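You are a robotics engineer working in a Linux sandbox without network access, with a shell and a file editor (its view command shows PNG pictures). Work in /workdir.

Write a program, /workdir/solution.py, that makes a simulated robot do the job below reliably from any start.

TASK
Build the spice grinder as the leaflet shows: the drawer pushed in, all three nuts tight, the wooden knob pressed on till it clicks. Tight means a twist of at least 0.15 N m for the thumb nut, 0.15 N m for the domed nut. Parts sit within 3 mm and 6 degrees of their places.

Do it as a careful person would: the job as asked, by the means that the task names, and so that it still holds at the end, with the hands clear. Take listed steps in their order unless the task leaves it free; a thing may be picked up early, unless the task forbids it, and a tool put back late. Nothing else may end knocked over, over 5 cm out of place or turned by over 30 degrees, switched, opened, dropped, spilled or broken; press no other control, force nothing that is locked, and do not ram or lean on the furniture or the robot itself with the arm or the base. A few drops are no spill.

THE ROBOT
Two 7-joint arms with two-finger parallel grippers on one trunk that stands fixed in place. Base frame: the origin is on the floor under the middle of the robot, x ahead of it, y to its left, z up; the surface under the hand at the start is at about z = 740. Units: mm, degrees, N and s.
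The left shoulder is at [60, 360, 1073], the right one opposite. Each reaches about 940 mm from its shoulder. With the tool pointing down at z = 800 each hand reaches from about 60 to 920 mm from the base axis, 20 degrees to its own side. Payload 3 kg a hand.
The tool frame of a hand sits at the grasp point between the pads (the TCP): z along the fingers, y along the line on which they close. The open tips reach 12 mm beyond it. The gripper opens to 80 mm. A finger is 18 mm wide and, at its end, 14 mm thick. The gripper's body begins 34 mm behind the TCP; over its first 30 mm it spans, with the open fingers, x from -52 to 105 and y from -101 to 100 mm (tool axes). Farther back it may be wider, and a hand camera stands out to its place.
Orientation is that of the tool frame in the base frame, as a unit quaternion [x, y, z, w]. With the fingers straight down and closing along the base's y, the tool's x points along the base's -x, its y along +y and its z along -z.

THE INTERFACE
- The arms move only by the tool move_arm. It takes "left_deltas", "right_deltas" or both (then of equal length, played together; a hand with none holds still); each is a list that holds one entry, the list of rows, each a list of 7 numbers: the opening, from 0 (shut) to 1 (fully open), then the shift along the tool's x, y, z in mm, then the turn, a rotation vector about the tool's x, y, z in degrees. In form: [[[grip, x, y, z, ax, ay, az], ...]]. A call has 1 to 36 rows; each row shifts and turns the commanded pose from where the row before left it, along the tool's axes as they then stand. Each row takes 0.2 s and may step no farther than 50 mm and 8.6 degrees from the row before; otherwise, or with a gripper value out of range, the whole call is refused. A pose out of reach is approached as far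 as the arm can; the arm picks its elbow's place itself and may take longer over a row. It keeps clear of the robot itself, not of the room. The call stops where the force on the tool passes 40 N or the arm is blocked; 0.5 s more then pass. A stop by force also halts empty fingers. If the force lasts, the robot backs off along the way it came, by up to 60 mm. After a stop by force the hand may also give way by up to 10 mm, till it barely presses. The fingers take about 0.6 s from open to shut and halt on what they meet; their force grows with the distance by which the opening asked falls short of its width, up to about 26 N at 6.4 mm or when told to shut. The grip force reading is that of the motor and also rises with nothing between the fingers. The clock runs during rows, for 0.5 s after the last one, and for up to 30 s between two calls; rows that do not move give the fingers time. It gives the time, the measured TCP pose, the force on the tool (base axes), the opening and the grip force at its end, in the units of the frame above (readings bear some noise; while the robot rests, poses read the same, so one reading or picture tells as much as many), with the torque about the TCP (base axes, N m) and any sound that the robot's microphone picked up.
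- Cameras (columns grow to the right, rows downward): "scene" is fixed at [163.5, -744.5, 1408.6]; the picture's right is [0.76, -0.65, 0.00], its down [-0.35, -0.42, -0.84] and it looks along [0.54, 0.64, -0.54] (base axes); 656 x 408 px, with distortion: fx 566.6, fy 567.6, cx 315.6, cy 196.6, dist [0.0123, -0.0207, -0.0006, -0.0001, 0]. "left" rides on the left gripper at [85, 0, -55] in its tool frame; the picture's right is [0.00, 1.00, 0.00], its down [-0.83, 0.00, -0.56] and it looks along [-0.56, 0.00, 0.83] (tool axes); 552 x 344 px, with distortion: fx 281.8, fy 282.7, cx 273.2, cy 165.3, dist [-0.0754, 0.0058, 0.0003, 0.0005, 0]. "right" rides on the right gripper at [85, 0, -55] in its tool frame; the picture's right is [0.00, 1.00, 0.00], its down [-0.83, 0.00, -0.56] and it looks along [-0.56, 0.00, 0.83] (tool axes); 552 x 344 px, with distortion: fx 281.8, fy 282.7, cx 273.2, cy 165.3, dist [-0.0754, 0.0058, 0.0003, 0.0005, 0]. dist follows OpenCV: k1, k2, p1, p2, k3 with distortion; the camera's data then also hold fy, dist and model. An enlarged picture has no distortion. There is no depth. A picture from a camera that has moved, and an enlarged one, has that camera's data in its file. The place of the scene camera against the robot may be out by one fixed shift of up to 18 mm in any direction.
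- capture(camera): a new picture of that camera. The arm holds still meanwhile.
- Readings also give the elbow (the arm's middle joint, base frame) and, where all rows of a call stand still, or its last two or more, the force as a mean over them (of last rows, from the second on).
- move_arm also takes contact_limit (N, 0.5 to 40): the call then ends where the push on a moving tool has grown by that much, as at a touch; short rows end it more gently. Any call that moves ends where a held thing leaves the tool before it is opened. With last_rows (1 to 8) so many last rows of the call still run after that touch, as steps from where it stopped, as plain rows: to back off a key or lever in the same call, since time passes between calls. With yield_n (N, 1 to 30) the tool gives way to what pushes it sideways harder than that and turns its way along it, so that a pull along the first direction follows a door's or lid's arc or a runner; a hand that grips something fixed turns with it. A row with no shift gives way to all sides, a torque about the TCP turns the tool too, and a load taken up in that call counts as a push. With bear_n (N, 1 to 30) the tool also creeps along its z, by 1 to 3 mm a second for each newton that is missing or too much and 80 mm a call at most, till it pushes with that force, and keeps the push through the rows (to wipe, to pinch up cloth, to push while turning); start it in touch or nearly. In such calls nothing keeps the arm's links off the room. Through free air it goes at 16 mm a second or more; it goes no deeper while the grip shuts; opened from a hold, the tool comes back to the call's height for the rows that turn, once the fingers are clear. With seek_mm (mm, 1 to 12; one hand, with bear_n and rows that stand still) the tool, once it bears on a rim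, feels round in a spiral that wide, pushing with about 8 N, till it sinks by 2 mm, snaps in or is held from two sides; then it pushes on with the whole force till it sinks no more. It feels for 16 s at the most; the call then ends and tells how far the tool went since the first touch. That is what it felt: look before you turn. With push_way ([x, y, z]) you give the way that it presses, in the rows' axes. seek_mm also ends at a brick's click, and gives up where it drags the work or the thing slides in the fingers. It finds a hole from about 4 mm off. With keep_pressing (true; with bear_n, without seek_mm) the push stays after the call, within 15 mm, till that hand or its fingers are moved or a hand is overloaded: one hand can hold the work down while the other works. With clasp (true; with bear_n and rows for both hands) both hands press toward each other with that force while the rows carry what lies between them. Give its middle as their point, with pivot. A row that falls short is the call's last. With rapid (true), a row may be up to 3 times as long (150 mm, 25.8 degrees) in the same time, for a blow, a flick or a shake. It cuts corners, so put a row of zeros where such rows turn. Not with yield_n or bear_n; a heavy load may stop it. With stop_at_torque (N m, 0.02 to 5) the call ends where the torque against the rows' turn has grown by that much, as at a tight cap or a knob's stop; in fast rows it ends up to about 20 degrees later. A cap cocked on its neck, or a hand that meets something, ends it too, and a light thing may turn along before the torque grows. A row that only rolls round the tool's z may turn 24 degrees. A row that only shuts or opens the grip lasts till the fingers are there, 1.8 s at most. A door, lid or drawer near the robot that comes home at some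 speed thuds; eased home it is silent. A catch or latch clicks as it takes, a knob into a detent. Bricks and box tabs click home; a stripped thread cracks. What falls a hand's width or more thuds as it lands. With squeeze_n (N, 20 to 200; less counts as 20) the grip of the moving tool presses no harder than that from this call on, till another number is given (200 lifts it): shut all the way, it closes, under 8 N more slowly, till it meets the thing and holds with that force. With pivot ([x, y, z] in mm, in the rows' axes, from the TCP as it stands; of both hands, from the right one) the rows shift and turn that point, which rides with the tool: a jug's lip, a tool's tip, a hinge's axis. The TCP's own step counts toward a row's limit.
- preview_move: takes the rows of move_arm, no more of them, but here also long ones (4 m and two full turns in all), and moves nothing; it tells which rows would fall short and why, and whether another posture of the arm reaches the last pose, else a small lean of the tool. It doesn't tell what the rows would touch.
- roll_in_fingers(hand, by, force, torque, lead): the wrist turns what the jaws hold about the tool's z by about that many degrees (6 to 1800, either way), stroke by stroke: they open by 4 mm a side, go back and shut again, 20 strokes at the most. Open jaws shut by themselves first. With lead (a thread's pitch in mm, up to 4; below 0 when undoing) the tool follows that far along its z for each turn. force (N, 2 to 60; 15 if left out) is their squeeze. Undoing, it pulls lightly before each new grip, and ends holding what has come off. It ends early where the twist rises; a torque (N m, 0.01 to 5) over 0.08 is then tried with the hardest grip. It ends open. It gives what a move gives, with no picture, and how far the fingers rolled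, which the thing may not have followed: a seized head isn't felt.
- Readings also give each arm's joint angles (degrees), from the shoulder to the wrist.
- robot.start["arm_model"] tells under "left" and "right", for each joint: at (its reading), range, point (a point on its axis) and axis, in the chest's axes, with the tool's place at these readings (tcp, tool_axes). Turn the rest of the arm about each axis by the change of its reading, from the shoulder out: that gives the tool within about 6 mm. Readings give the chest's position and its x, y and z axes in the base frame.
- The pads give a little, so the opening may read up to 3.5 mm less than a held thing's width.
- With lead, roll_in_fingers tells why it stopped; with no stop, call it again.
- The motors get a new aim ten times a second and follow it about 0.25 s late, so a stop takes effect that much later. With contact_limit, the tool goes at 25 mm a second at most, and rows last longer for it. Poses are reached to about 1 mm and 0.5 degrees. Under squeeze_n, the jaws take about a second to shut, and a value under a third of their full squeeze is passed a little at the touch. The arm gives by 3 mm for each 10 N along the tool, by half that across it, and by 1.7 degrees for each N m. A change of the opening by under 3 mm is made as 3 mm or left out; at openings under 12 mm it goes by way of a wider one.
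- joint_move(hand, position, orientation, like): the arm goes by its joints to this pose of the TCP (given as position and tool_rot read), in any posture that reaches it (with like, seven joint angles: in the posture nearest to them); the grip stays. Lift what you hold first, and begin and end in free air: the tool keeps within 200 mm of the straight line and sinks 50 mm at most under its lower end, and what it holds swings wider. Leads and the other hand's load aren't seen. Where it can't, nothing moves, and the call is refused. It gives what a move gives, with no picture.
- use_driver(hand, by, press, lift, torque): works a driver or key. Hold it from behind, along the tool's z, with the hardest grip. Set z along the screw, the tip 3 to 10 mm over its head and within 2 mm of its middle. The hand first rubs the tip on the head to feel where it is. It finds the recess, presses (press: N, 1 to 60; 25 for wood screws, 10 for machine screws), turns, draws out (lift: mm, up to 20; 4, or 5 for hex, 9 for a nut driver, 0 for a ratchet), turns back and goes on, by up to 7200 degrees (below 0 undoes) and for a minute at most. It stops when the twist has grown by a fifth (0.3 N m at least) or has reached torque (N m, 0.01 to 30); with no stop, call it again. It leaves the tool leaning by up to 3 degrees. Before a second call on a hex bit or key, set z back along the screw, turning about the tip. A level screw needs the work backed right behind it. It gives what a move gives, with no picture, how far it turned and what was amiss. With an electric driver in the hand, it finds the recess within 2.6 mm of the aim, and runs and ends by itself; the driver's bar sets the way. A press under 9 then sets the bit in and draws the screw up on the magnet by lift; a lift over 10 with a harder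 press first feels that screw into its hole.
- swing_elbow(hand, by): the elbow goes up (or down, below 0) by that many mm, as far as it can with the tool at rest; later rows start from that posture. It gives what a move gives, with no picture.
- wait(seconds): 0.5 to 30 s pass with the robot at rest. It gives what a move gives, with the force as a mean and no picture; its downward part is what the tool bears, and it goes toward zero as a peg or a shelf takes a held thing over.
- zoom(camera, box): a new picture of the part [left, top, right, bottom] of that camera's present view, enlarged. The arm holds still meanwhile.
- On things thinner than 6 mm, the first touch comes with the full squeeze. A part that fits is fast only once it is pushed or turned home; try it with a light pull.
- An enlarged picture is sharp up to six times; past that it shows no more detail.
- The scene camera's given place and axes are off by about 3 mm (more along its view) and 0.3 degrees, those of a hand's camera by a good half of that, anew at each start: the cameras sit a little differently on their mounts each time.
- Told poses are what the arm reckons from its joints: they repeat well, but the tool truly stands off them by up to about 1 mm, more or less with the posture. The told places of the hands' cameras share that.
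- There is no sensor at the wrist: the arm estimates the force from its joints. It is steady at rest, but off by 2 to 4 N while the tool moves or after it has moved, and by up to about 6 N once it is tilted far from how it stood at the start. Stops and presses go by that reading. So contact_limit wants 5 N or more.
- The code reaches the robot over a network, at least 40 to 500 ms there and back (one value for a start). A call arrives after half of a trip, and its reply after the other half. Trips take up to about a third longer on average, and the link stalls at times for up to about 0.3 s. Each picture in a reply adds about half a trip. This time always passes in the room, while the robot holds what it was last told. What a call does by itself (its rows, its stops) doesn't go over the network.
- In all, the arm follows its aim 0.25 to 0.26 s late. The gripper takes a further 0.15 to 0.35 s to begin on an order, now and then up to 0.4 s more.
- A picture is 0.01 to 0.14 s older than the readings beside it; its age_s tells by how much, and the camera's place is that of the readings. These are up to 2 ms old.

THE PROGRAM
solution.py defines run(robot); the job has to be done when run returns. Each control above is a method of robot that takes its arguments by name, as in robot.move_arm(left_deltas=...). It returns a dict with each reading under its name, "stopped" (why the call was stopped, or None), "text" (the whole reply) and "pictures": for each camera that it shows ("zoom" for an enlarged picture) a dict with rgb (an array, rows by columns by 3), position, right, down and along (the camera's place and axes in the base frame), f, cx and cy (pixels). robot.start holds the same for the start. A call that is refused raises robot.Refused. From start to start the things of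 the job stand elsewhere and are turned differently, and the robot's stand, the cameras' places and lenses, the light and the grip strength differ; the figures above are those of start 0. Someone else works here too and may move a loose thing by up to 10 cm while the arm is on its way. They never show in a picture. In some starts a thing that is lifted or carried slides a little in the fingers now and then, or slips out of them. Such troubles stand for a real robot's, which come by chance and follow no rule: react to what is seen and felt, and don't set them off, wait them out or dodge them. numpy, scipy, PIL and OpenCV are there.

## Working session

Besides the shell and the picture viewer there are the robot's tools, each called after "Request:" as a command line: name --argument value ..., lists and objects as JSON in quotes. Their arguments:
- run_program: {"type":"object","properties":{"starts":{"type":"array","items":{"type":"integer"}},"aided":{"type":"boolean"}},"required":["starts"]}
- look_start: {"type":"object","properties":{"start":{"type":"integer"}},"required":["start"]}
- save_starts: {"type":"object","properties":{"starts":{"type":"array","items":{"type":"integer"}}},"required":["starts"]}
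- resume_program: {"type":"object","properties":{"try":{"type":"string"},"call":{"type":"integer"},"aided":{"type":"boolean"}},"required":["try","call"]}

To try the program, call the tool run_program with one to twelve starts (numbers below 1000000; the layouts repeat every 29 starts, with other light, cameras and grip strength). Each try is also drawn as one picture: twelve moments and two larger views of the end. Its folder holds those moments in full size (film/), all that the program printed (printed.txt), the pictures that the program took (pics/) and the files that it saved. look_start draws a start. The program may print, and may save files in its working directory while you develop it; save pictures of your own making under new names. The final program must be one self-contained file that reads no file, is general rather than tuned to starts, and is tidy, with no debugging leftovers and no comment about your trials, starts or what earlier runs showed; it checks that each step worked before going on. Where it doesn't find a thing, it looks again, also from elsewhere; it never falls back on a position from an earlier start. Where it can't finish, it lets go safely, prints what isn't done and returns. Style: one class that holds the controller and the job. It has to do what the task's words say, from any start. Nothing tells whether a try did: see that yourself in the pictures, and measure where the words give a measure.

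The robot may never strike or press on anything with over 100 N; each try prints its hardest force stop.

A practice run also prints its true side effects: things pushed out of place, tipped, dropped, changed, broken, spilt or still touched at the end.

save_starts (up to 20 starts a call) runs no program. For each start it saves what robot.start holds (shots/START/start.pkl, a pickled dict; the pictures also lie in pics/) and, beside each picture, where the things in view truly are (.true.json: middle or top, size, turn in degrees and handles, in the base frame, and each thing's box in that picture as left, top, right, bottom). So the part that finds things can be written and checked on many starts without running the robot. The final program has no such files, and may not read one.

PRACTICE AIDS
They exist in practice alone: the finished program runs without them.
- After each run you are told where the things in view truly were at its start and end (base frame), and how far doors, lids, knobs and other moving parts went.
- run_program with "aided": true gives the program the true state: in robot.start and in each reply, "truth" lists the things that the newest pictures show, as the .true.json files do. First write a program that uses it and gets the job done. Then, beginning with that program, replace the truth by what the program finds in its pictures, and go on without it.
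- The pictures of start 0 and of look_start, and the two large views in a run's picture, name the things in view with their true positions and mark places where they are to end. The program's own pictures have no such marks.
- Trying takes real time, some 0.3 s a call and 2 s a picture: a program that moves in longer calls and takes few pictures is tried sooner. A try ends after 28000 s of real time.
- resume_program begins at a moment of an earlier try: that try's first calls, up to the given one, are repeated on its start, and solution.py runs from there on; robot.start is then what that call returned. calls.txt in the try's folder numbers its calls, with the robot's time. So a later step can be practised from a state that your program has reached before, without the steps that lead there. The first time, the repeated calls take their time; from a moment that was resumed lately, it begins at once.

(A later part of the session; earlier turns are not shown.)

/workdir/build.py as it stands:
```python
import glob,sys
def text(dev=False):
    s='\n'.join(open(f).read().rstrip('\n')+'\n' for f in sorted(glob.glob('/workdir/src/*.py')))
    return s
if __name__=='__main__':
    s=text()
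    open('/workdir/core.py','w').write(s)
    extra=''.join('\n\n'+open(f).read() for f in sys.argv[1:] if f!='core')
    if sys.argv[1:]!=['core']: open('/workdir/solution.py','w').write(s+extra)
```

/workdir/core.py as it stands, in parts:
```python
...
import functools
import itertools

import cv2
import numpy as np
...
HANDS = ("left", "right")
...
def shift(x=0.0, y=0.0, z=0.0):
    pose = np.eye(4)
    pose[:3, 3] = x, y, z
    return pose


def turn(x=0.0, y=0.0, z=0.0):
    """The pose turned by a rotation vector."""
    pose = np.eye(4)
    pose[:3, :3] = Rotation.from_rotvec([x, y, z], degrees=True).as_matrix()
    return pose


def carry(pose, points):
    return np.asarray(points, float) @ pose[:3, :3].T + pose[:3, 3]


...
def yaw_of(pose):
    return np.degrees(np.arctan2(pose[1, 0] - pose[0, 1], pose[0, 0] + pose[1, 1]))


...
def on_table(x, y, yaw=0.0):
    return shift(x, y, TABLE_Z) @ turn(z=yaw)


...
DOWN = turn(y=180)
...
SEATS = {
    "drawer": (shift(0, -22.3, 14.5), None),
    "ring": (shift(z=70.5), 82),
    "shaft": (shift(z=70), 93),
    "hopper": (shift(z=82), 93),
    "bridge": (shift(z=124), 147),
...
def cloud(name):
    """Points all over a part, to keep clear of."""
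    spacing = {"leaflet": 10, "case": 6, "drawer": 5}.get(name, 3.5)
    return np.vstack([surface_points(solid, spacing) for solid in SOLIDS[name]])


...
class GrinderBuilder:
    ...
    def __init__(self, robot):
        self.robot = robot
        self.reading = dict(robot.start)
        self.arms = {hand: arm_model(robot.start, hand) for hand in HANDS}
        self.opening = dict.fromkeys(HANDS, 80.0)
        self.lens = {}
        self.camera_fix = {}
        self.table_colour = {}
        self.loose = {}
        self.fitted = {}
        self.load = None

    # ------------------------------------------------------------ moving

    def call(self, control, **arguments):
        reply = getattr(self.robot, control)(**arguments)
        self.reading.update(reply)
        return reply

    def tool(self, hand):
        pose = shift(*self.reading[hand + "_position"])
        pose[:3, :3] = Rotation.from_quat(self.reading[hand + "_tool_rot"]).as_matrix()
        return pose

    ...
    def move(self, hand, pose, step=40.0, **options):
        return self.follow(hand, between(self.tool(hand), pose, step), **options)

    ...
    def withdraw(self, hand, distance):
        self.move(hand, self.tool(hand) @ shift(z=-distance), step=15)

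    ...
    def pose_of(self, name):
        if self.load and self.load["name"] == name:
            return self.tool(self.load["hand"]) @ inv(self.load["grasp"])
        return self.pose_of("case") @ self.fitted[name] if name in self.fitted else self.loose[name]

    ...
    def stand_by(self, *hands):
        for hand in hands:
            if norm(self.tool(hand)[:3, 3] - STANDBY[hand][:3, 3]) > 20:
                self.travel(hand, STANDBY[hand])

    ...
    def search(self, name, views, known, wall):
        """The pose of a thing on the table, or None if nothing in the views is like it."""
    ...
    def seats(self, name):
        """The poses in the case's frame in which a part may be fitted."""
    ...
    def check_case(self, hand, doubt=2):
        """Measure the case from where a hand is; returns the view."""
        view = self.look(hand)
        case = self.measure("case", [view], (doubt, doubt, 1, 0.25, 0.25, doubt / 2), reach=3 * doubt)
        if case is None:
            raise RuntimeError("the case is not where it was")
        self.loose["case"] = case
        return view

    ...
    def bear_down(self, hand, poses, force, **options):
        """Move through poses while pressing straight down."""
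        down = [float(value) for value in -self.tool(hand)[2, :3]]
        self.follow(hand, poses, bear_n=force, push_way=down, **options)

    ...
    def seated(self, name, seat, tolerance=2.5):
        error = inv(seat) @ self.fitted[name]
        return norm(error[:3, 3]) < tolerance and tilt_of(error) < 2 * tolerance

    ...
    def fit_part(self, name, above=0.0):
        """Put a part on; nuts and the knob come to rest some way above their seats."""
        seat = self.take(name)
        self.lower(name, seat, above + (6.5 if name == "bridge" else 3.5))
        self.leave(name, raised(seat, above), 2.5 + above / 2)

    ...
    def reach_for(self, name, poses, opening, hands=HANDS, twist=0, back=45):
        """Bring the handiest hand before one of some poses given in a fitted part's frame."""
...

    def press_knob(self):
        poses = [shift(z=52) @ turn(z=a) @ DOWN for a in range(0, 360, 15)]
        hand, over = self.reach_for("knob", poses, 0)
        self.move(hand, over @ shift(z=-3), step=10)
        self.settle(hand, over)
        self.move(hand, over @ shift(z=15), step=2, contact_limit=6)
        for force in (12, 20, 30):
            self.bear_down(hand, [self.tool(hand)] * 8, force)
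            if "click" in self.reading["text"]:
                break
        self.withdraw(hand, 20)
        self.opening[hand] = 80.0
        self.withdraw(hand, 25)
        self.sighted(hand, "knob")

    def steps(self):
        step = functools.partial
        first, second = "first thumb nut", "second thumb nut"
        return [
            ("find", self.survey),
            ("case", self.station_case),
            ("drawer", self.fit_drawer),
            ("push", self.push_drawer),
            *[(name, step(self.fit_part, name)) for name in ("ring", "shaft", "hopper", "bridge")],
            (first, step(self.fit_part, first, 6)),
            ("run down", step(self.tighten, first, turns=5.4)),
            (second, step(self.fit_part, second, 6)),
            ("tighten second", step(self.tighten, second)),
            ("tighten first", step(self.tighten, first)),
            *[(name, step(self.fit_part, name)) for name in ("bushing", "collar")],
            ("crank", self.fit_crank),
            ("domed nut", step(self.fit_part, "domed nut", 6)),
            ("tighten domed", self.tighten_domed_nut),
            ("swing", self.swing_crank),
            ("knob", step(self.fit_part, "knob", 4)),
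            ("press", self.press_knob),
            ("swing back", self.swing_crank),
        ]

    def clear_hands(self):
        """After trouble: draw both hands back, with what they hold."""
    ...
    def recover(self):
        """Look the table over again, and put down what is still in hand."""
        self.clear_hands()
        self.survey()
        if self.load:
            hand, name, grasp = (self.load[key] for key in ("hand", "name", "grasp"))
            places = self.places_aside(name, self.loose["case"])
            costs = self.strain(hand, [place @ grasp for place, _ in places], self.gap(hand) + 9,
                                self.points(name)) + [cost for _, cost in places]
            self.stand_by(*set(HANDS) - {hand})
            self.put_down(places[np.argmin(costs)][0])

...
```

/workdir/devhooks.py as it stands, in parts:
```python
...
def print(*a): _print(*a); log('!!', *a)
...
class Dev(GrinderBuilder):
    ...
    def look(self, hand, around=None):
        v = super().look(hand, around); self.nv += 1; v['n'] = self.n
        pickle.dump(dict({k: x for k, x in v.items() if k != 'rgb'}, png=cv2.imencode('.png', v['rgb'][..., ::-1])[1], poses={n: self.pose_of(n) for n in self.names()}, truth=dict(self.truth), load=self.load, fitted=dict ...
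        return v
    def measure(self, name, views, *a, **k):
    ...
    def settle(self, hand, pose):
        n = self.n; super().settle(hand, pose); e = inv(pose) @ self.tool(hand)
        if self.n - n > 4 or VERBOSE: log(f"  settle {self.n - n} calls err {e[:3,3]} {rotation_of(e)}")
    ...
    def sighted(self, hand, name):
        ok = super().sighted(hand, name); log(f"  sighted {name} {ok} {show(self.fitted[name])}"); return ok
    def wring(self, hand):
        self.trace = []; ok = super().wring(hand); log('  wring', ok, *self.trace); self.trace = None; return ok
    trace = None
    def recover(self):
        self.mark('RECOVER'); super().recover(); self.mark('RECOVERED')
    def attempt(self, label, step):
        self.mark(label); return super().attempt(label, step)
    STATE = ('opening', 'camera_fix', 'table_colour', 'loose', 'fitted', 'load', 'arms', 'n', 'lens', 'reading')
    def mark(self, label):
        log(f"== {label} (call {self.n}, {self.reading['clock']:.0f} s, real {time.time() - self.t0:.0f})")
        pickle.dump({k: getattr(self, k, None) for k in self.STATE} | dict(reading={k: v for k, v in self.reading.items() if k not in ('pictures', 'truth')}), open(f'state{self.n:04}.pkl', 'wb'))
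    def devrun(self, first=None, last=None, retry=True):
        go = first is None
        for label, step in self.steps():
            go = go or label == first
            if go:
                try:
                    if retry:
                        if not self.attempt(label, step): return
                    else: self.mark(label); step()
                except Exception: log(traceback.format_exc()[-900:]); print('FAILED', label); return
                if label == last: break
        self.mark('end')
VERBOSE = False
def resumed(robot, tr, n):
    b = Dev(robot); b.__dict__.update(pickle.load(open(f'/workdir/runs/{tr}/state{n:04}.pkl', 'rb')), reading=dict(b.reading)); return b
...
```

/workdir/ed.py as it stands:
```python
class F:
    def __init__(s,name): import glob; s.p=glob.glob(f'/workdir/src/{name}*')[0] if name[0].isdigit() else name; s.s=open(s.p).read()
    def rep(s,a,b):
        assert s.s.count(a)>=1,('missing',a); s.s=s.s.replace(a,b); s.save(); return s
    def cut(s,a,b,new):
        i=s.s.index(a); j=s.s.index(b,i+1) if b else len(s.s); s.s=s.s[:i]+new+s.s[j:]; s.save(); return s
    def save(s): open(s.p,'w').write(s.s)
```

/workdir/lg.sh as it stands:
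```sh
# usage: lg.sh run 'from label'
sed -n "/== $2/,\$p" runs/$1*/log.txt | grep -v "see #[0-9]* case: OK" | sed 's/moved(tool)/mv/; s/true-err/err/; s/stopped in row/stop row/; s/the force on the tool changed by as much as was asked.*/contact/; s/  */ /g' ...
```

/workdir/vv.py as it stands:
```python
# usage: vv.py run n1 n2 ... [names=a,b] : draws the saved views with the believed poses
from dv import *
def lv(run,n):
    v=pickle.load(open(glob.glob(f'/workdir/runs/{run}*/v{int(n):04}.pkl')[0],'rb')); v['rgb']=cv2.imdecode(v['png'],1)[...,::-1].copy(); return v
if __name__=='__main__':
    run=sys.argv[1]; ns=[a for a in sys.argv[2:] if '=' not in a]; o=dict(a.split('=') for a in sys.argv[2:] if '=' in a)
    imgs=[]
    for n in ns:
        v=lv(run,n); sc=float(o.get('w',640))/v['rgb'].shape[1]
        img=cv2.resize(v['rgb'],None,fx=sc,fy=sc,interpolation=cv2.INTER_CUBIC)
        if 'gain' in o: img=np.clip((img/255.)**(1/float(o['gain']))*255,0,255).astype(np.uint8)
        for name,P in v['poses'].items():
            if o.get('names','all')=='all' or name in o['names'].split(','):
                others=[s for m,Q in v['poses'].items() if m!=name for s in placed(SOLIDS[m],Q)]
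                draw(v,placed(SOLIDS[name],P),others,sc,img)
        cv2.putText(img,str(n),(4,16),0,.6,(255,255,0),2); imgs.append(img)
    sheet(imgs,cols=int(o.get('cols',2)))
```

View /workdir/m1.png

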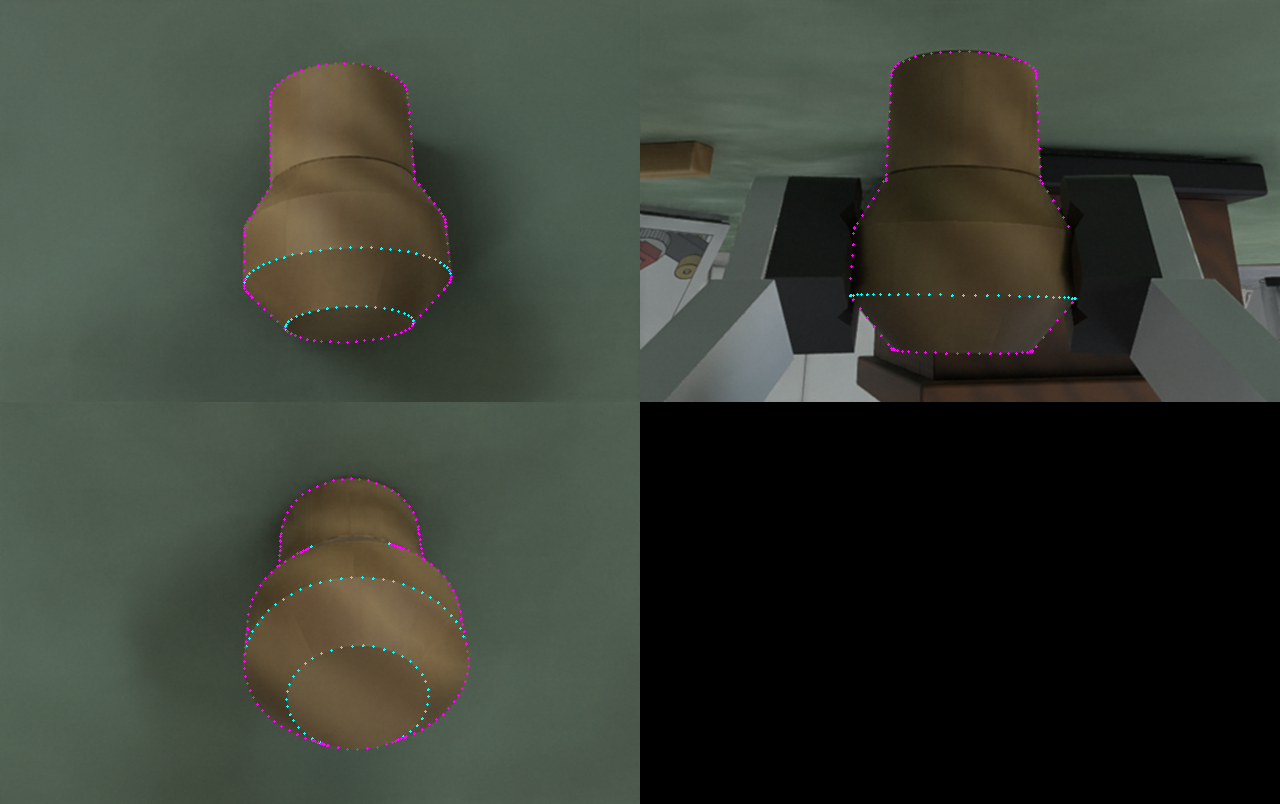

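```bash
cd /workdir && python - <<'E'
from ed import F
F('20').rep('[(10.5, 0), (10.5, 15), (14, 22), (15, 29), (9, 37)]','[(11, 0), (11, 15.8), (15, 22.5), (15, 30.8), (9.1, 37)]')
F('70').cut('''    def sighted(self, hand, name):''','''    def seated(''','''    def sighted(self, hand, name):
        """Measure the case and a part on it; tells whether the part was seen."""
        self.check_case(hand)
        close = self.look(hand, carry(self.pose_of(name), cloud(name)))
        spread, guesses = (0.6, 0.6, 3, 1, 1, 2), ()
        if name == "crank":
            clamped = "domed nut" in self.fitted and self.seated("domed nut", SEATS["domed nut"][0])
            hub = self.loose["case"] @ SEATS[name][0] @ turn(z=yaw_of(self.fitted[name]))
            spread = (0.6, 0.6, 0.6, 0.4, 0.4, 2) if clamped else (0.6, 0.6, 1.5, 1, 1, 2)
            guesses = [hub @ turn(z=yaw) @ shift(20) @ turn(y=droop) @ shift(-20)
                       for yaw in range(-15, 16, 5) for droop in ((0,) if clamped else (0, 6, 13))]
        pose = self.measure(name, [close], spread, reach=7, guesses=guesses)
        if pose is not None:
            self.fitted[name] = inv(self.loose["case"]) @ pose
        return pose is not None

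''')
E
cat > e1.py <<'E'
def run(robot):
    b=resumed(robot,'032_start14',456)
    b.fitted['domed nut']=SEATS['domed nut'][0]
    b.devrun(first='knob',retry=False)
E
python build.py devhooks.py e1.py
```

```text
(no output)
```

Request:
resume_program --try "032_start14" --call 456 --aided true

```text
start 14: the program ran to its end; ended at 1238 s after 49 calls; force stops 0; side effects: none; picture: runs/033_start14/film.png
truly, at the start (base frame, mm): spice grinder case middle [752.0, 54.0, 813.0], turned 100.0 degrees; grinder drawer middle [468.0, 102.0, 762.0], turned 90.0 degrees; grinding ring middle [817.0, 211.0, 751.0], turned 161.0 degrees; cone shaft middle [713.0, 339.0, 791.0], turned -103.0 degrees; copper hopper middle [529.0, 266.0, 761.0], turned 36.0 degrees; iron bridge middle [804.0, -164.0, 754.0], turned -107.0 degrees; white bushing middle [810.0, 280.0, 747.0], turned 114.0 degrees; notched collar middle [544.0, -318.0, 744.0], turned 141.0 degrees; red crank middle [606.0, -140.0, 752.0], turned 5.0 degrees; thumb nut middle [606.0, 153.0, 747.0], turned -24.0 degrees; thumb nut middle [584.0, 26.0, 747.0], turned -113.0 degrees; domed nut middle [563.0, -58.0, 749.0], turned -141.0 degrees; wooden knob middle [594.0, -217.0, 754.0], turned 74.0 degrees; grinder parts rest middle [778.0, -155.0, 745.0], turned -107.0 degrees; leaflet middle [983.0, -165.0, 873.0], turned -88.0 degrees
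truly, at the end (base frame, mm): spice grinder case middle [679.0, 22.0, 813.0], turned -134.0 degrees; grinder drawer middle [663.0, 37.0, 776.0], turned -134.0 degrees; grinding ring middle [679.0, 22.0, 821.0], turned 168.0 degrees; cone shaft middle [678.0, 21.0, 862.0], turned 36.0 degrees; copper hopper middle [678.0, 21.0, 843.0], turned 22.0 degrees; iron bridge middle [678.0, 22.0, 868.0], turned -134.0 degrees; white bushing middle [678.0, 21.0, 874.0], turned 151.0 degrees; notched collar middle [677.0, 21.0, 886.0], turned 133.0 degrees; red crank middle [647.0, -10.0, 902.0], turned -135.0 degrees; thumb nut middle [720.0, 65.0, 879.0], turned -102.0 degrees; thumb nut middle [637.0, -21.0, 879.0], turned 32.0 degrees; domed nut middle [677.0, 20.0, 909.0], turned -79.0 degrees; wooden knob middle [614.0, -42.0, 915.0], turned -129.0 degrees; grinder parts rest middle [778.0, -156.0, 745.0], turned -107.0 degrees; leaflet middle [983.0, -165.0, 873.0], turned -88.0 degrees
```

```bash
cd /workdir && sh lg.sh 033 "knob" 240 | head -80
```

```text
== knob (call 456, 1162 s, real 301)
 pick knob right at [ 591. -227. 756.] heading -105 lean [-0. 50. 0.]
 see #461 knob: OK q0.68 c0.79 [ 600.68 -200.15 750.58] y-103.92 t80.02 mv [-0.43 2.39 0.12] [ 1.14 0.06 -0.94] err [-0.71 -0.83 -0.21] yaw 27.0 tilt 80
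 #463 1177s r {'contact_limit': 10} p[594.1, -227.7, 756.4] F[-1.5, -0.1, -0.3] gap 46.2 
 gap 28.8
 put down [ 599.97 -180.04 740. ] y60.00 t0.00
 see #467 knob: OK q0.74 c0.65 [ 600.69 -179.28 758.8 ] y59.87 t0.48 mv [-0.75 0.31 0.25] [-0.41 -0.15 0.23] err [-0.2 -0.39 0.29] yaw -132.0 tilt 1
 #472 1194s r {'contact_limit': 6} p[599.2, -180.8, 768.6] F[-1.1, 1.1, 0.1] gap 28.8 stop row 5 (right hand): contact
 pick knob right at [ 600. -180. 769.] heading -0 lean [-0. -0. 0.]
 see #478 knob: OK q0.65 c0.78 [ 599.31 -180.18 739.62] y59.85 t0.09 mv [ 0.35 -0.32 0.38] [ 0.09 0.02 -0. ] err [-0.68 -0.15 0.12] yaw -132.0 tilt 0
 #480 1206s r {'contact_limit': 10} p[599.8, -180.2, 768.8] F[-0.1, 2.3, -1.0] gap 45.9 
 gap 28.8
 see #486 knob: OK q0.77 c0.72 [615.22 -43.06 921.27] y60.80 t0.34 mv [-0. 0.17 0.03] [-0.15 0.09 0. ] err [ 0.17 0.04 -0.23] yaw -131.0 tilt 0
 see #486 crank: OK q0.48 c0.85 [678.02 23.14 889.34] y-134.64 t0.19 mv [-0.28 0.4 -0.27] [0.21 0.14 0.44] err [-0.87 -0.19 -1.16] yaw -134.0 tilt 0
 #488 1218s r {'contact_limit': 6} p[613.6, -41.4, 927.2] F[-1.6, 1.4, -0.2] gap 28.8 stop row 7 (right hand): contact
 see #492 knob: OK q0.76 c0.73 [614.45 -41.03 898.82] y60.76 t1.00 mv [0.34 1.29 1.59] [-0.74 -0.43 -0.01] err [ 0.23 -0.27 -0.69] yaw -130.0 tilt 1
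 sighted knob True [ 89.46 -2. 162.05] y-165.04 t0.85
== press (call 492, 1221 s, real 330)
 see #495 knob: OK q0.77 c0.76 [614.3 -40.67 899.13] y60.79 t1.17 mv [0.47 1.49 1. ] [-0.79 -0.47 -0.02] err [ 0.04 0.05 -0.37] yaw -130.0 tilt 1
 sighted knob True [ 89.41 -2.23 162.64] y-165.03 t0.92
 #498 1228s r {'contact_limit': 6} p[615.4, -40.3, 947.2] F[1.0, 1.0, 0.8] gap 0.0 stop row 5 (right hand): contact
 #499 1231s r {'bear_n': 12} p[615.2, -41.0, 945.1] F[-1.9, -2.6, 11.7] gap 0.0 
 #500 1233s r {'bear_n': 20} p[614.9, -41.0, 944.7] F[-4.4, -5.6, 19.0] gap 0.0 
 #501 1235s r {'bear_n': 30} p[615.1, -41.3, 943.7] F[-8.4, -8.7, 30.0] gap 0.0 heard: snap
 see #505 knob: OK q0.76 c0.70 [614.38 -42.18 896.42] y60.79 t1.78 mv [-0.62 -0.87 2.1 ] [-0.25 -0.45 0.01] err [-0.06 -0.55 -0.09] yaw -129.0 tilt 2
 sighted knob True [ 89.61 -1.19 160.54] y-165.04 t1.38
== swing back (call 505, 1238 s, real 345)
== end (call 505, 1238 s, real 345)
```

View /workdir/runs/033_start14/film.png

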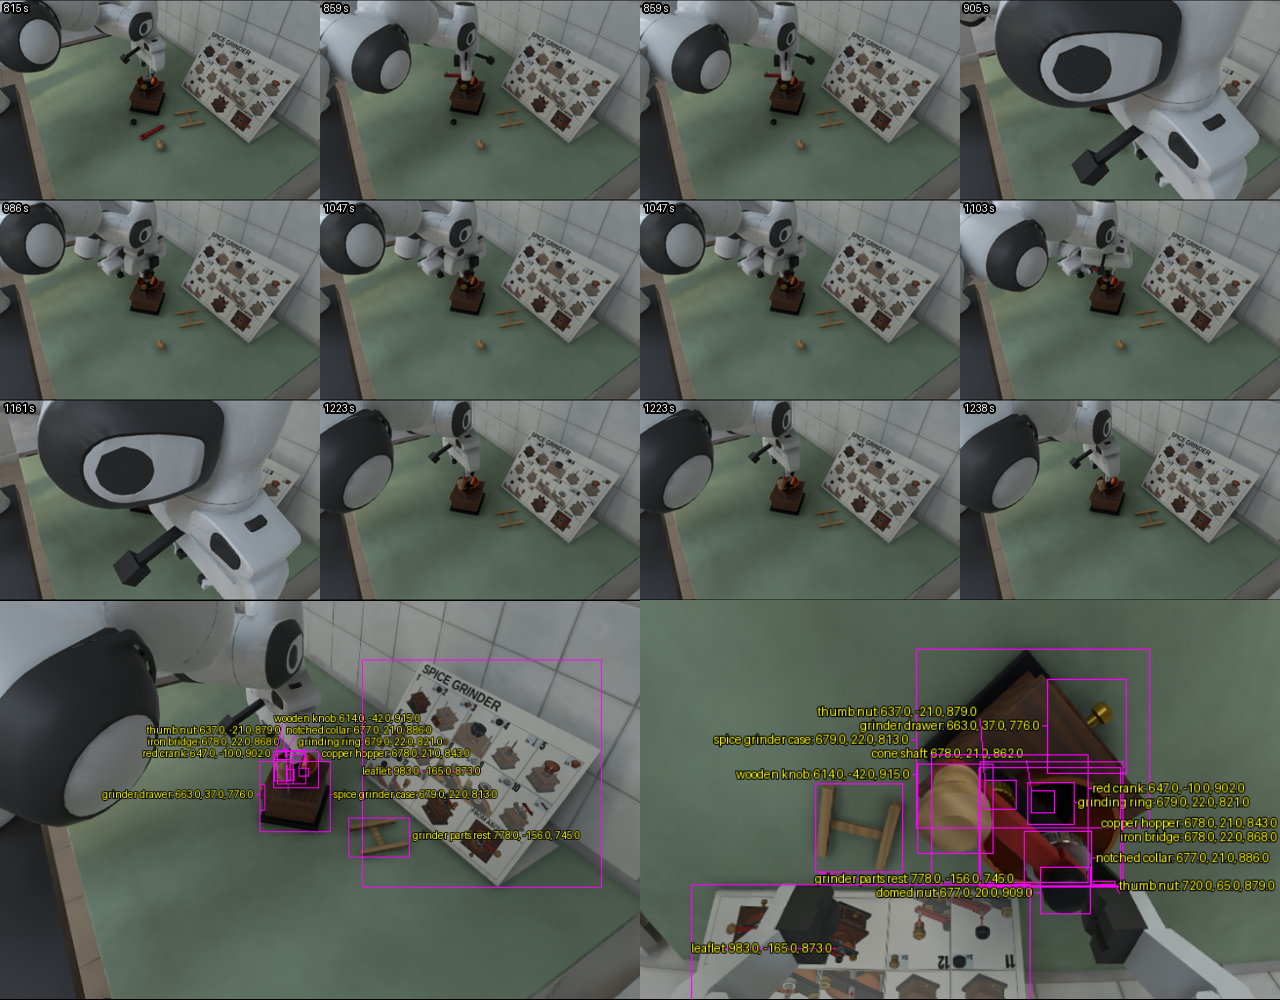

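```bash
cd /workdir && python - <<'E'
from dv import *
from vv import lv
for n in (486,492,495,505):
    v=lv('033',n)
    print(n,{k:(v['truth'][k][0]['centre'],v['truth'][k][0]['tilt'],v['truth'][k][0]['foot_top_z']) for k in ('knob','crank','shaft','domed nut','case')})
E
grep "case: OK" runs/033*/log.txt | cut -c1-200; cat runs/033*/printed.txt; ls runs/033*; grep -n -i "snap" -r runs/033*/calls.txt | head
```

```text
486 {'knob': ([615.0, -43.0, 940.0], 0, [922.0, 959.0]), 'crank': ([648.0, -8.0, 903.0], 0, [890.0, 916.0]), 'shaft': ([678.0, 23.0, 861.0], 0, [810.0, 913.0]), 'domed nut': ([678.0, 23.0, 909.0], 0, [899.0, 919.0]), 'case': ([679.0, 22.0, 813.0], 0, [740.0, 887.0])}
492 {'knob': ([614.0, -41.0, 918.0], 1, [899.0, 936.0]), 'crank': ([646.0, -9.0, 902.0], 1, [888.0, 916.0]), 'shaft': ([678.0, 22.0, 862.0], 1, [810.0, 913.0]), 'domed nut': ([677.0, 21.0, 909.0], 1, [899.0, 919.0]), 'case': ([679.0, 22.0, 813.0], 0, [740.0, 887.0])}
495 {'knob': ([614.0, -41.0, 918.0], 1, [899.0, 936.0]), 'crank': ([646.0, -9.0, 902.0], 1, [888.0, 916.0]), 'shaft': ([678.0, 22.0, 862.0], 1, [810.0, 913.0]), 'domed nut': ([677.0, 21.0, 909.0], 1, [899.0, 919.0]), 'case': ([679.0, 22.0, 813.0], 0, [740.0, 887.0])}
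505 {'knob': ([614.0, -42.0, 915.0], 2, [896.0, 934.0]), 'crank': ([647.0, -10.0, 902.0], 2, [887.0, 916.0]), 'shaft': ([678.0, 21.0, 862.0], 2, [810.0, 913.0]), 'domed nut': ([677.0, 20.0, 909.0], 2, [899.0, 919.0]), 'case': ([679.0, 22.0, 813.0], 0, [740.0, 887.0])}
  see #485 case: OK q0.69 c0.68 [678.8   22.21 737.44] y-134.15 t0.16 moved(tool) [-0.2   1.01  0.21] [-0.11 -0.13  0.02] true-err [-0.41  0.25 -2.06] yaw -134.0 tilt 0
  see #491 case: OK q0.68 c0.67 [678.97  21.71 737.05] y-134.21 t0.25 moved(tool) [-0.16 -0.5   0.39] [-0.03 -0.09  0.05] true-err [-0.35 -0.29 -2.45] yaw -134.0 tilt 0
  see #494 case: OK q0.69 c0.66 [679.23  22.02 736.95] y-134.18 t0.36 moved(tool) [-0.27  0.31  0.11] [-0.04 -0.11 -0.03] true-err [-0.23 -0.04 -2.55] yaw -134.0 tilt 0
  see #504 case: OK q0.72 c0.67 [678.94  21.54 736.49] y-134.18 t0.46 moved(tool) [ 0.29 -0.47  0.46] [-0.05 -0.09 -0.  ] true-err [-0.64 -0.58 -3.01] yaw -134.0 tilt 0
calls.txt
film
film.png
log.txt
pics
printed.txt
solution.py
state0456.pkl
state0492.pkl
state0505.pkl
v0459.pkl
v0461.pkl
v0467.pkl
v0476.pkl
v0478.pkl
v0485.pkl
v0486.pkl
v0491.pkl
v0492.pkl
v0494.pkl
v0495.pkl
v0504.pkl
v0505.pkl
```

```bash
cd /workdir && python - <<'E'
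from PIL import Image
import glob
fs=sorted(glob.glob('runs/033_start14/pics/*'))
print(fs[-12:])
E
ls start0 start0/pics; python vv.py 033 492 505 504 names=none gain=1.4
```

```text
['runs/033_start14/pics/542_right.json', 'runs/033_start14/pics/542_right.png', 'runs/033_start14/pics/543_zoom.json', 'runs/033_start14/pics/543_zoom.png', 'runs/033_start14/pics/546_right.json', 'runs/033_start14/pics/546_right.png', 'runs/033_start14/pics/547_zoom.json', 'runs/033_start14/pics/547_zoom.png', 'runs/033_start14/pics/556_right.json', 'runs/033_start14/pics/556_right.png', 'runs/033_start14/pics/557_zoom.json', 'runs/033_start14/pics/557_zoom.png']
start0:
pics

start0/pics:
000_left.json
000_left.png
000_right.json
000_right.png
000_scene.json
000_scene.png
```

```bash
cd /workdir && python - <<'E'
from ed import F
F('10').rep('import itertools\n','import itertools\nimport re\n')
F('60').rep('''        self.load = None

''','''        self.load = None
        self.clicked = False

''').rep('''        self.reading.update(reply)
        return reply''','''        self.reading.update(reply)
        self.clicked |= bool(re.search("heard:.*(snap|click)", reply["text"]))
        return reply''')
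f=F('70')
f.cut('''    def press_knob(self):''','''    def steps(self):''','''    def fit_knob(self):
        self.clicked = False
        self.fit_part("knob", 3)

    def press_knob(self):
        """Bear on the knob with shut fingers, harder and harder until it clicks."""
        poses = [shift(z=52) @ turn(z=a) @ DOWN for a in range(0, 360, 15)]
        hand, over = self.reach_for("knob", poses, 0)
        self.move(hand, over @ shift(z=-3), step=10)
        self.settle(hand, over)
        self.move(hand, over @ shift(z=15), step=2, contact_limit=6)
        for force in (14, 22, 30):
            if not self.clicked:
                self.bear_down(hand, [self.tool(hand)] * 8, force)
        if not self.clicked:
            self.move(hand, self.tool(hand) @ shift(z=18), step=0.6)
        self.withdraw(hand, 20)
        self.opening[hand] = 80.0
        self.withdraw(hand, 25)
        seat = self.seats("knob")[0]
        if not (self.sighted(hand, "knob") and self.clicked and self.seated("knob", seat, 4)):
            raise RuntimeError("the knob has not clicked on")

''')
f.rep('''("knob", step(self.fit_part, "knob", 4)),''','''("knob", self.fit_knob),''')
f.rep('''        view = self.look(hand)
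        case = self.measure("case", [view], (doubt, doubt, 1, 0.25, 0.25, doubt / 2), reach=3 * doubt)
''','''        view, case = self.look(hand), self.loose["case"]
        case = self.measure("case", [view], (doubt, doubt, 1, 0.25, 0.25, doubt / 2), 3 * doubt,
                            guesses=[on_table(*case[:2, 3], yaw_of(case))])
''')
f.rep('''        self.clear_hands()
        self.stand_by(*HANDS)
        print(''','''        self.clear_hands()
        for hand in HANDS:
            with contextlib.suppress(RuntimeError):
                self.stand_by(hand)
        print(''')
s=open('devhooks.py').read()
s=s.replace("'lens', 'reading')","'lens', 'reading', 'clicked')").replace("""        self.mark('end')""","""        if last is None: self.clear_hands(); self.stand_by(*HANDS)
        self.mark('end')""")
open('devhooks.py','w').write(s)
E
python build.py devhooks.py
```

```text
(no output)
```

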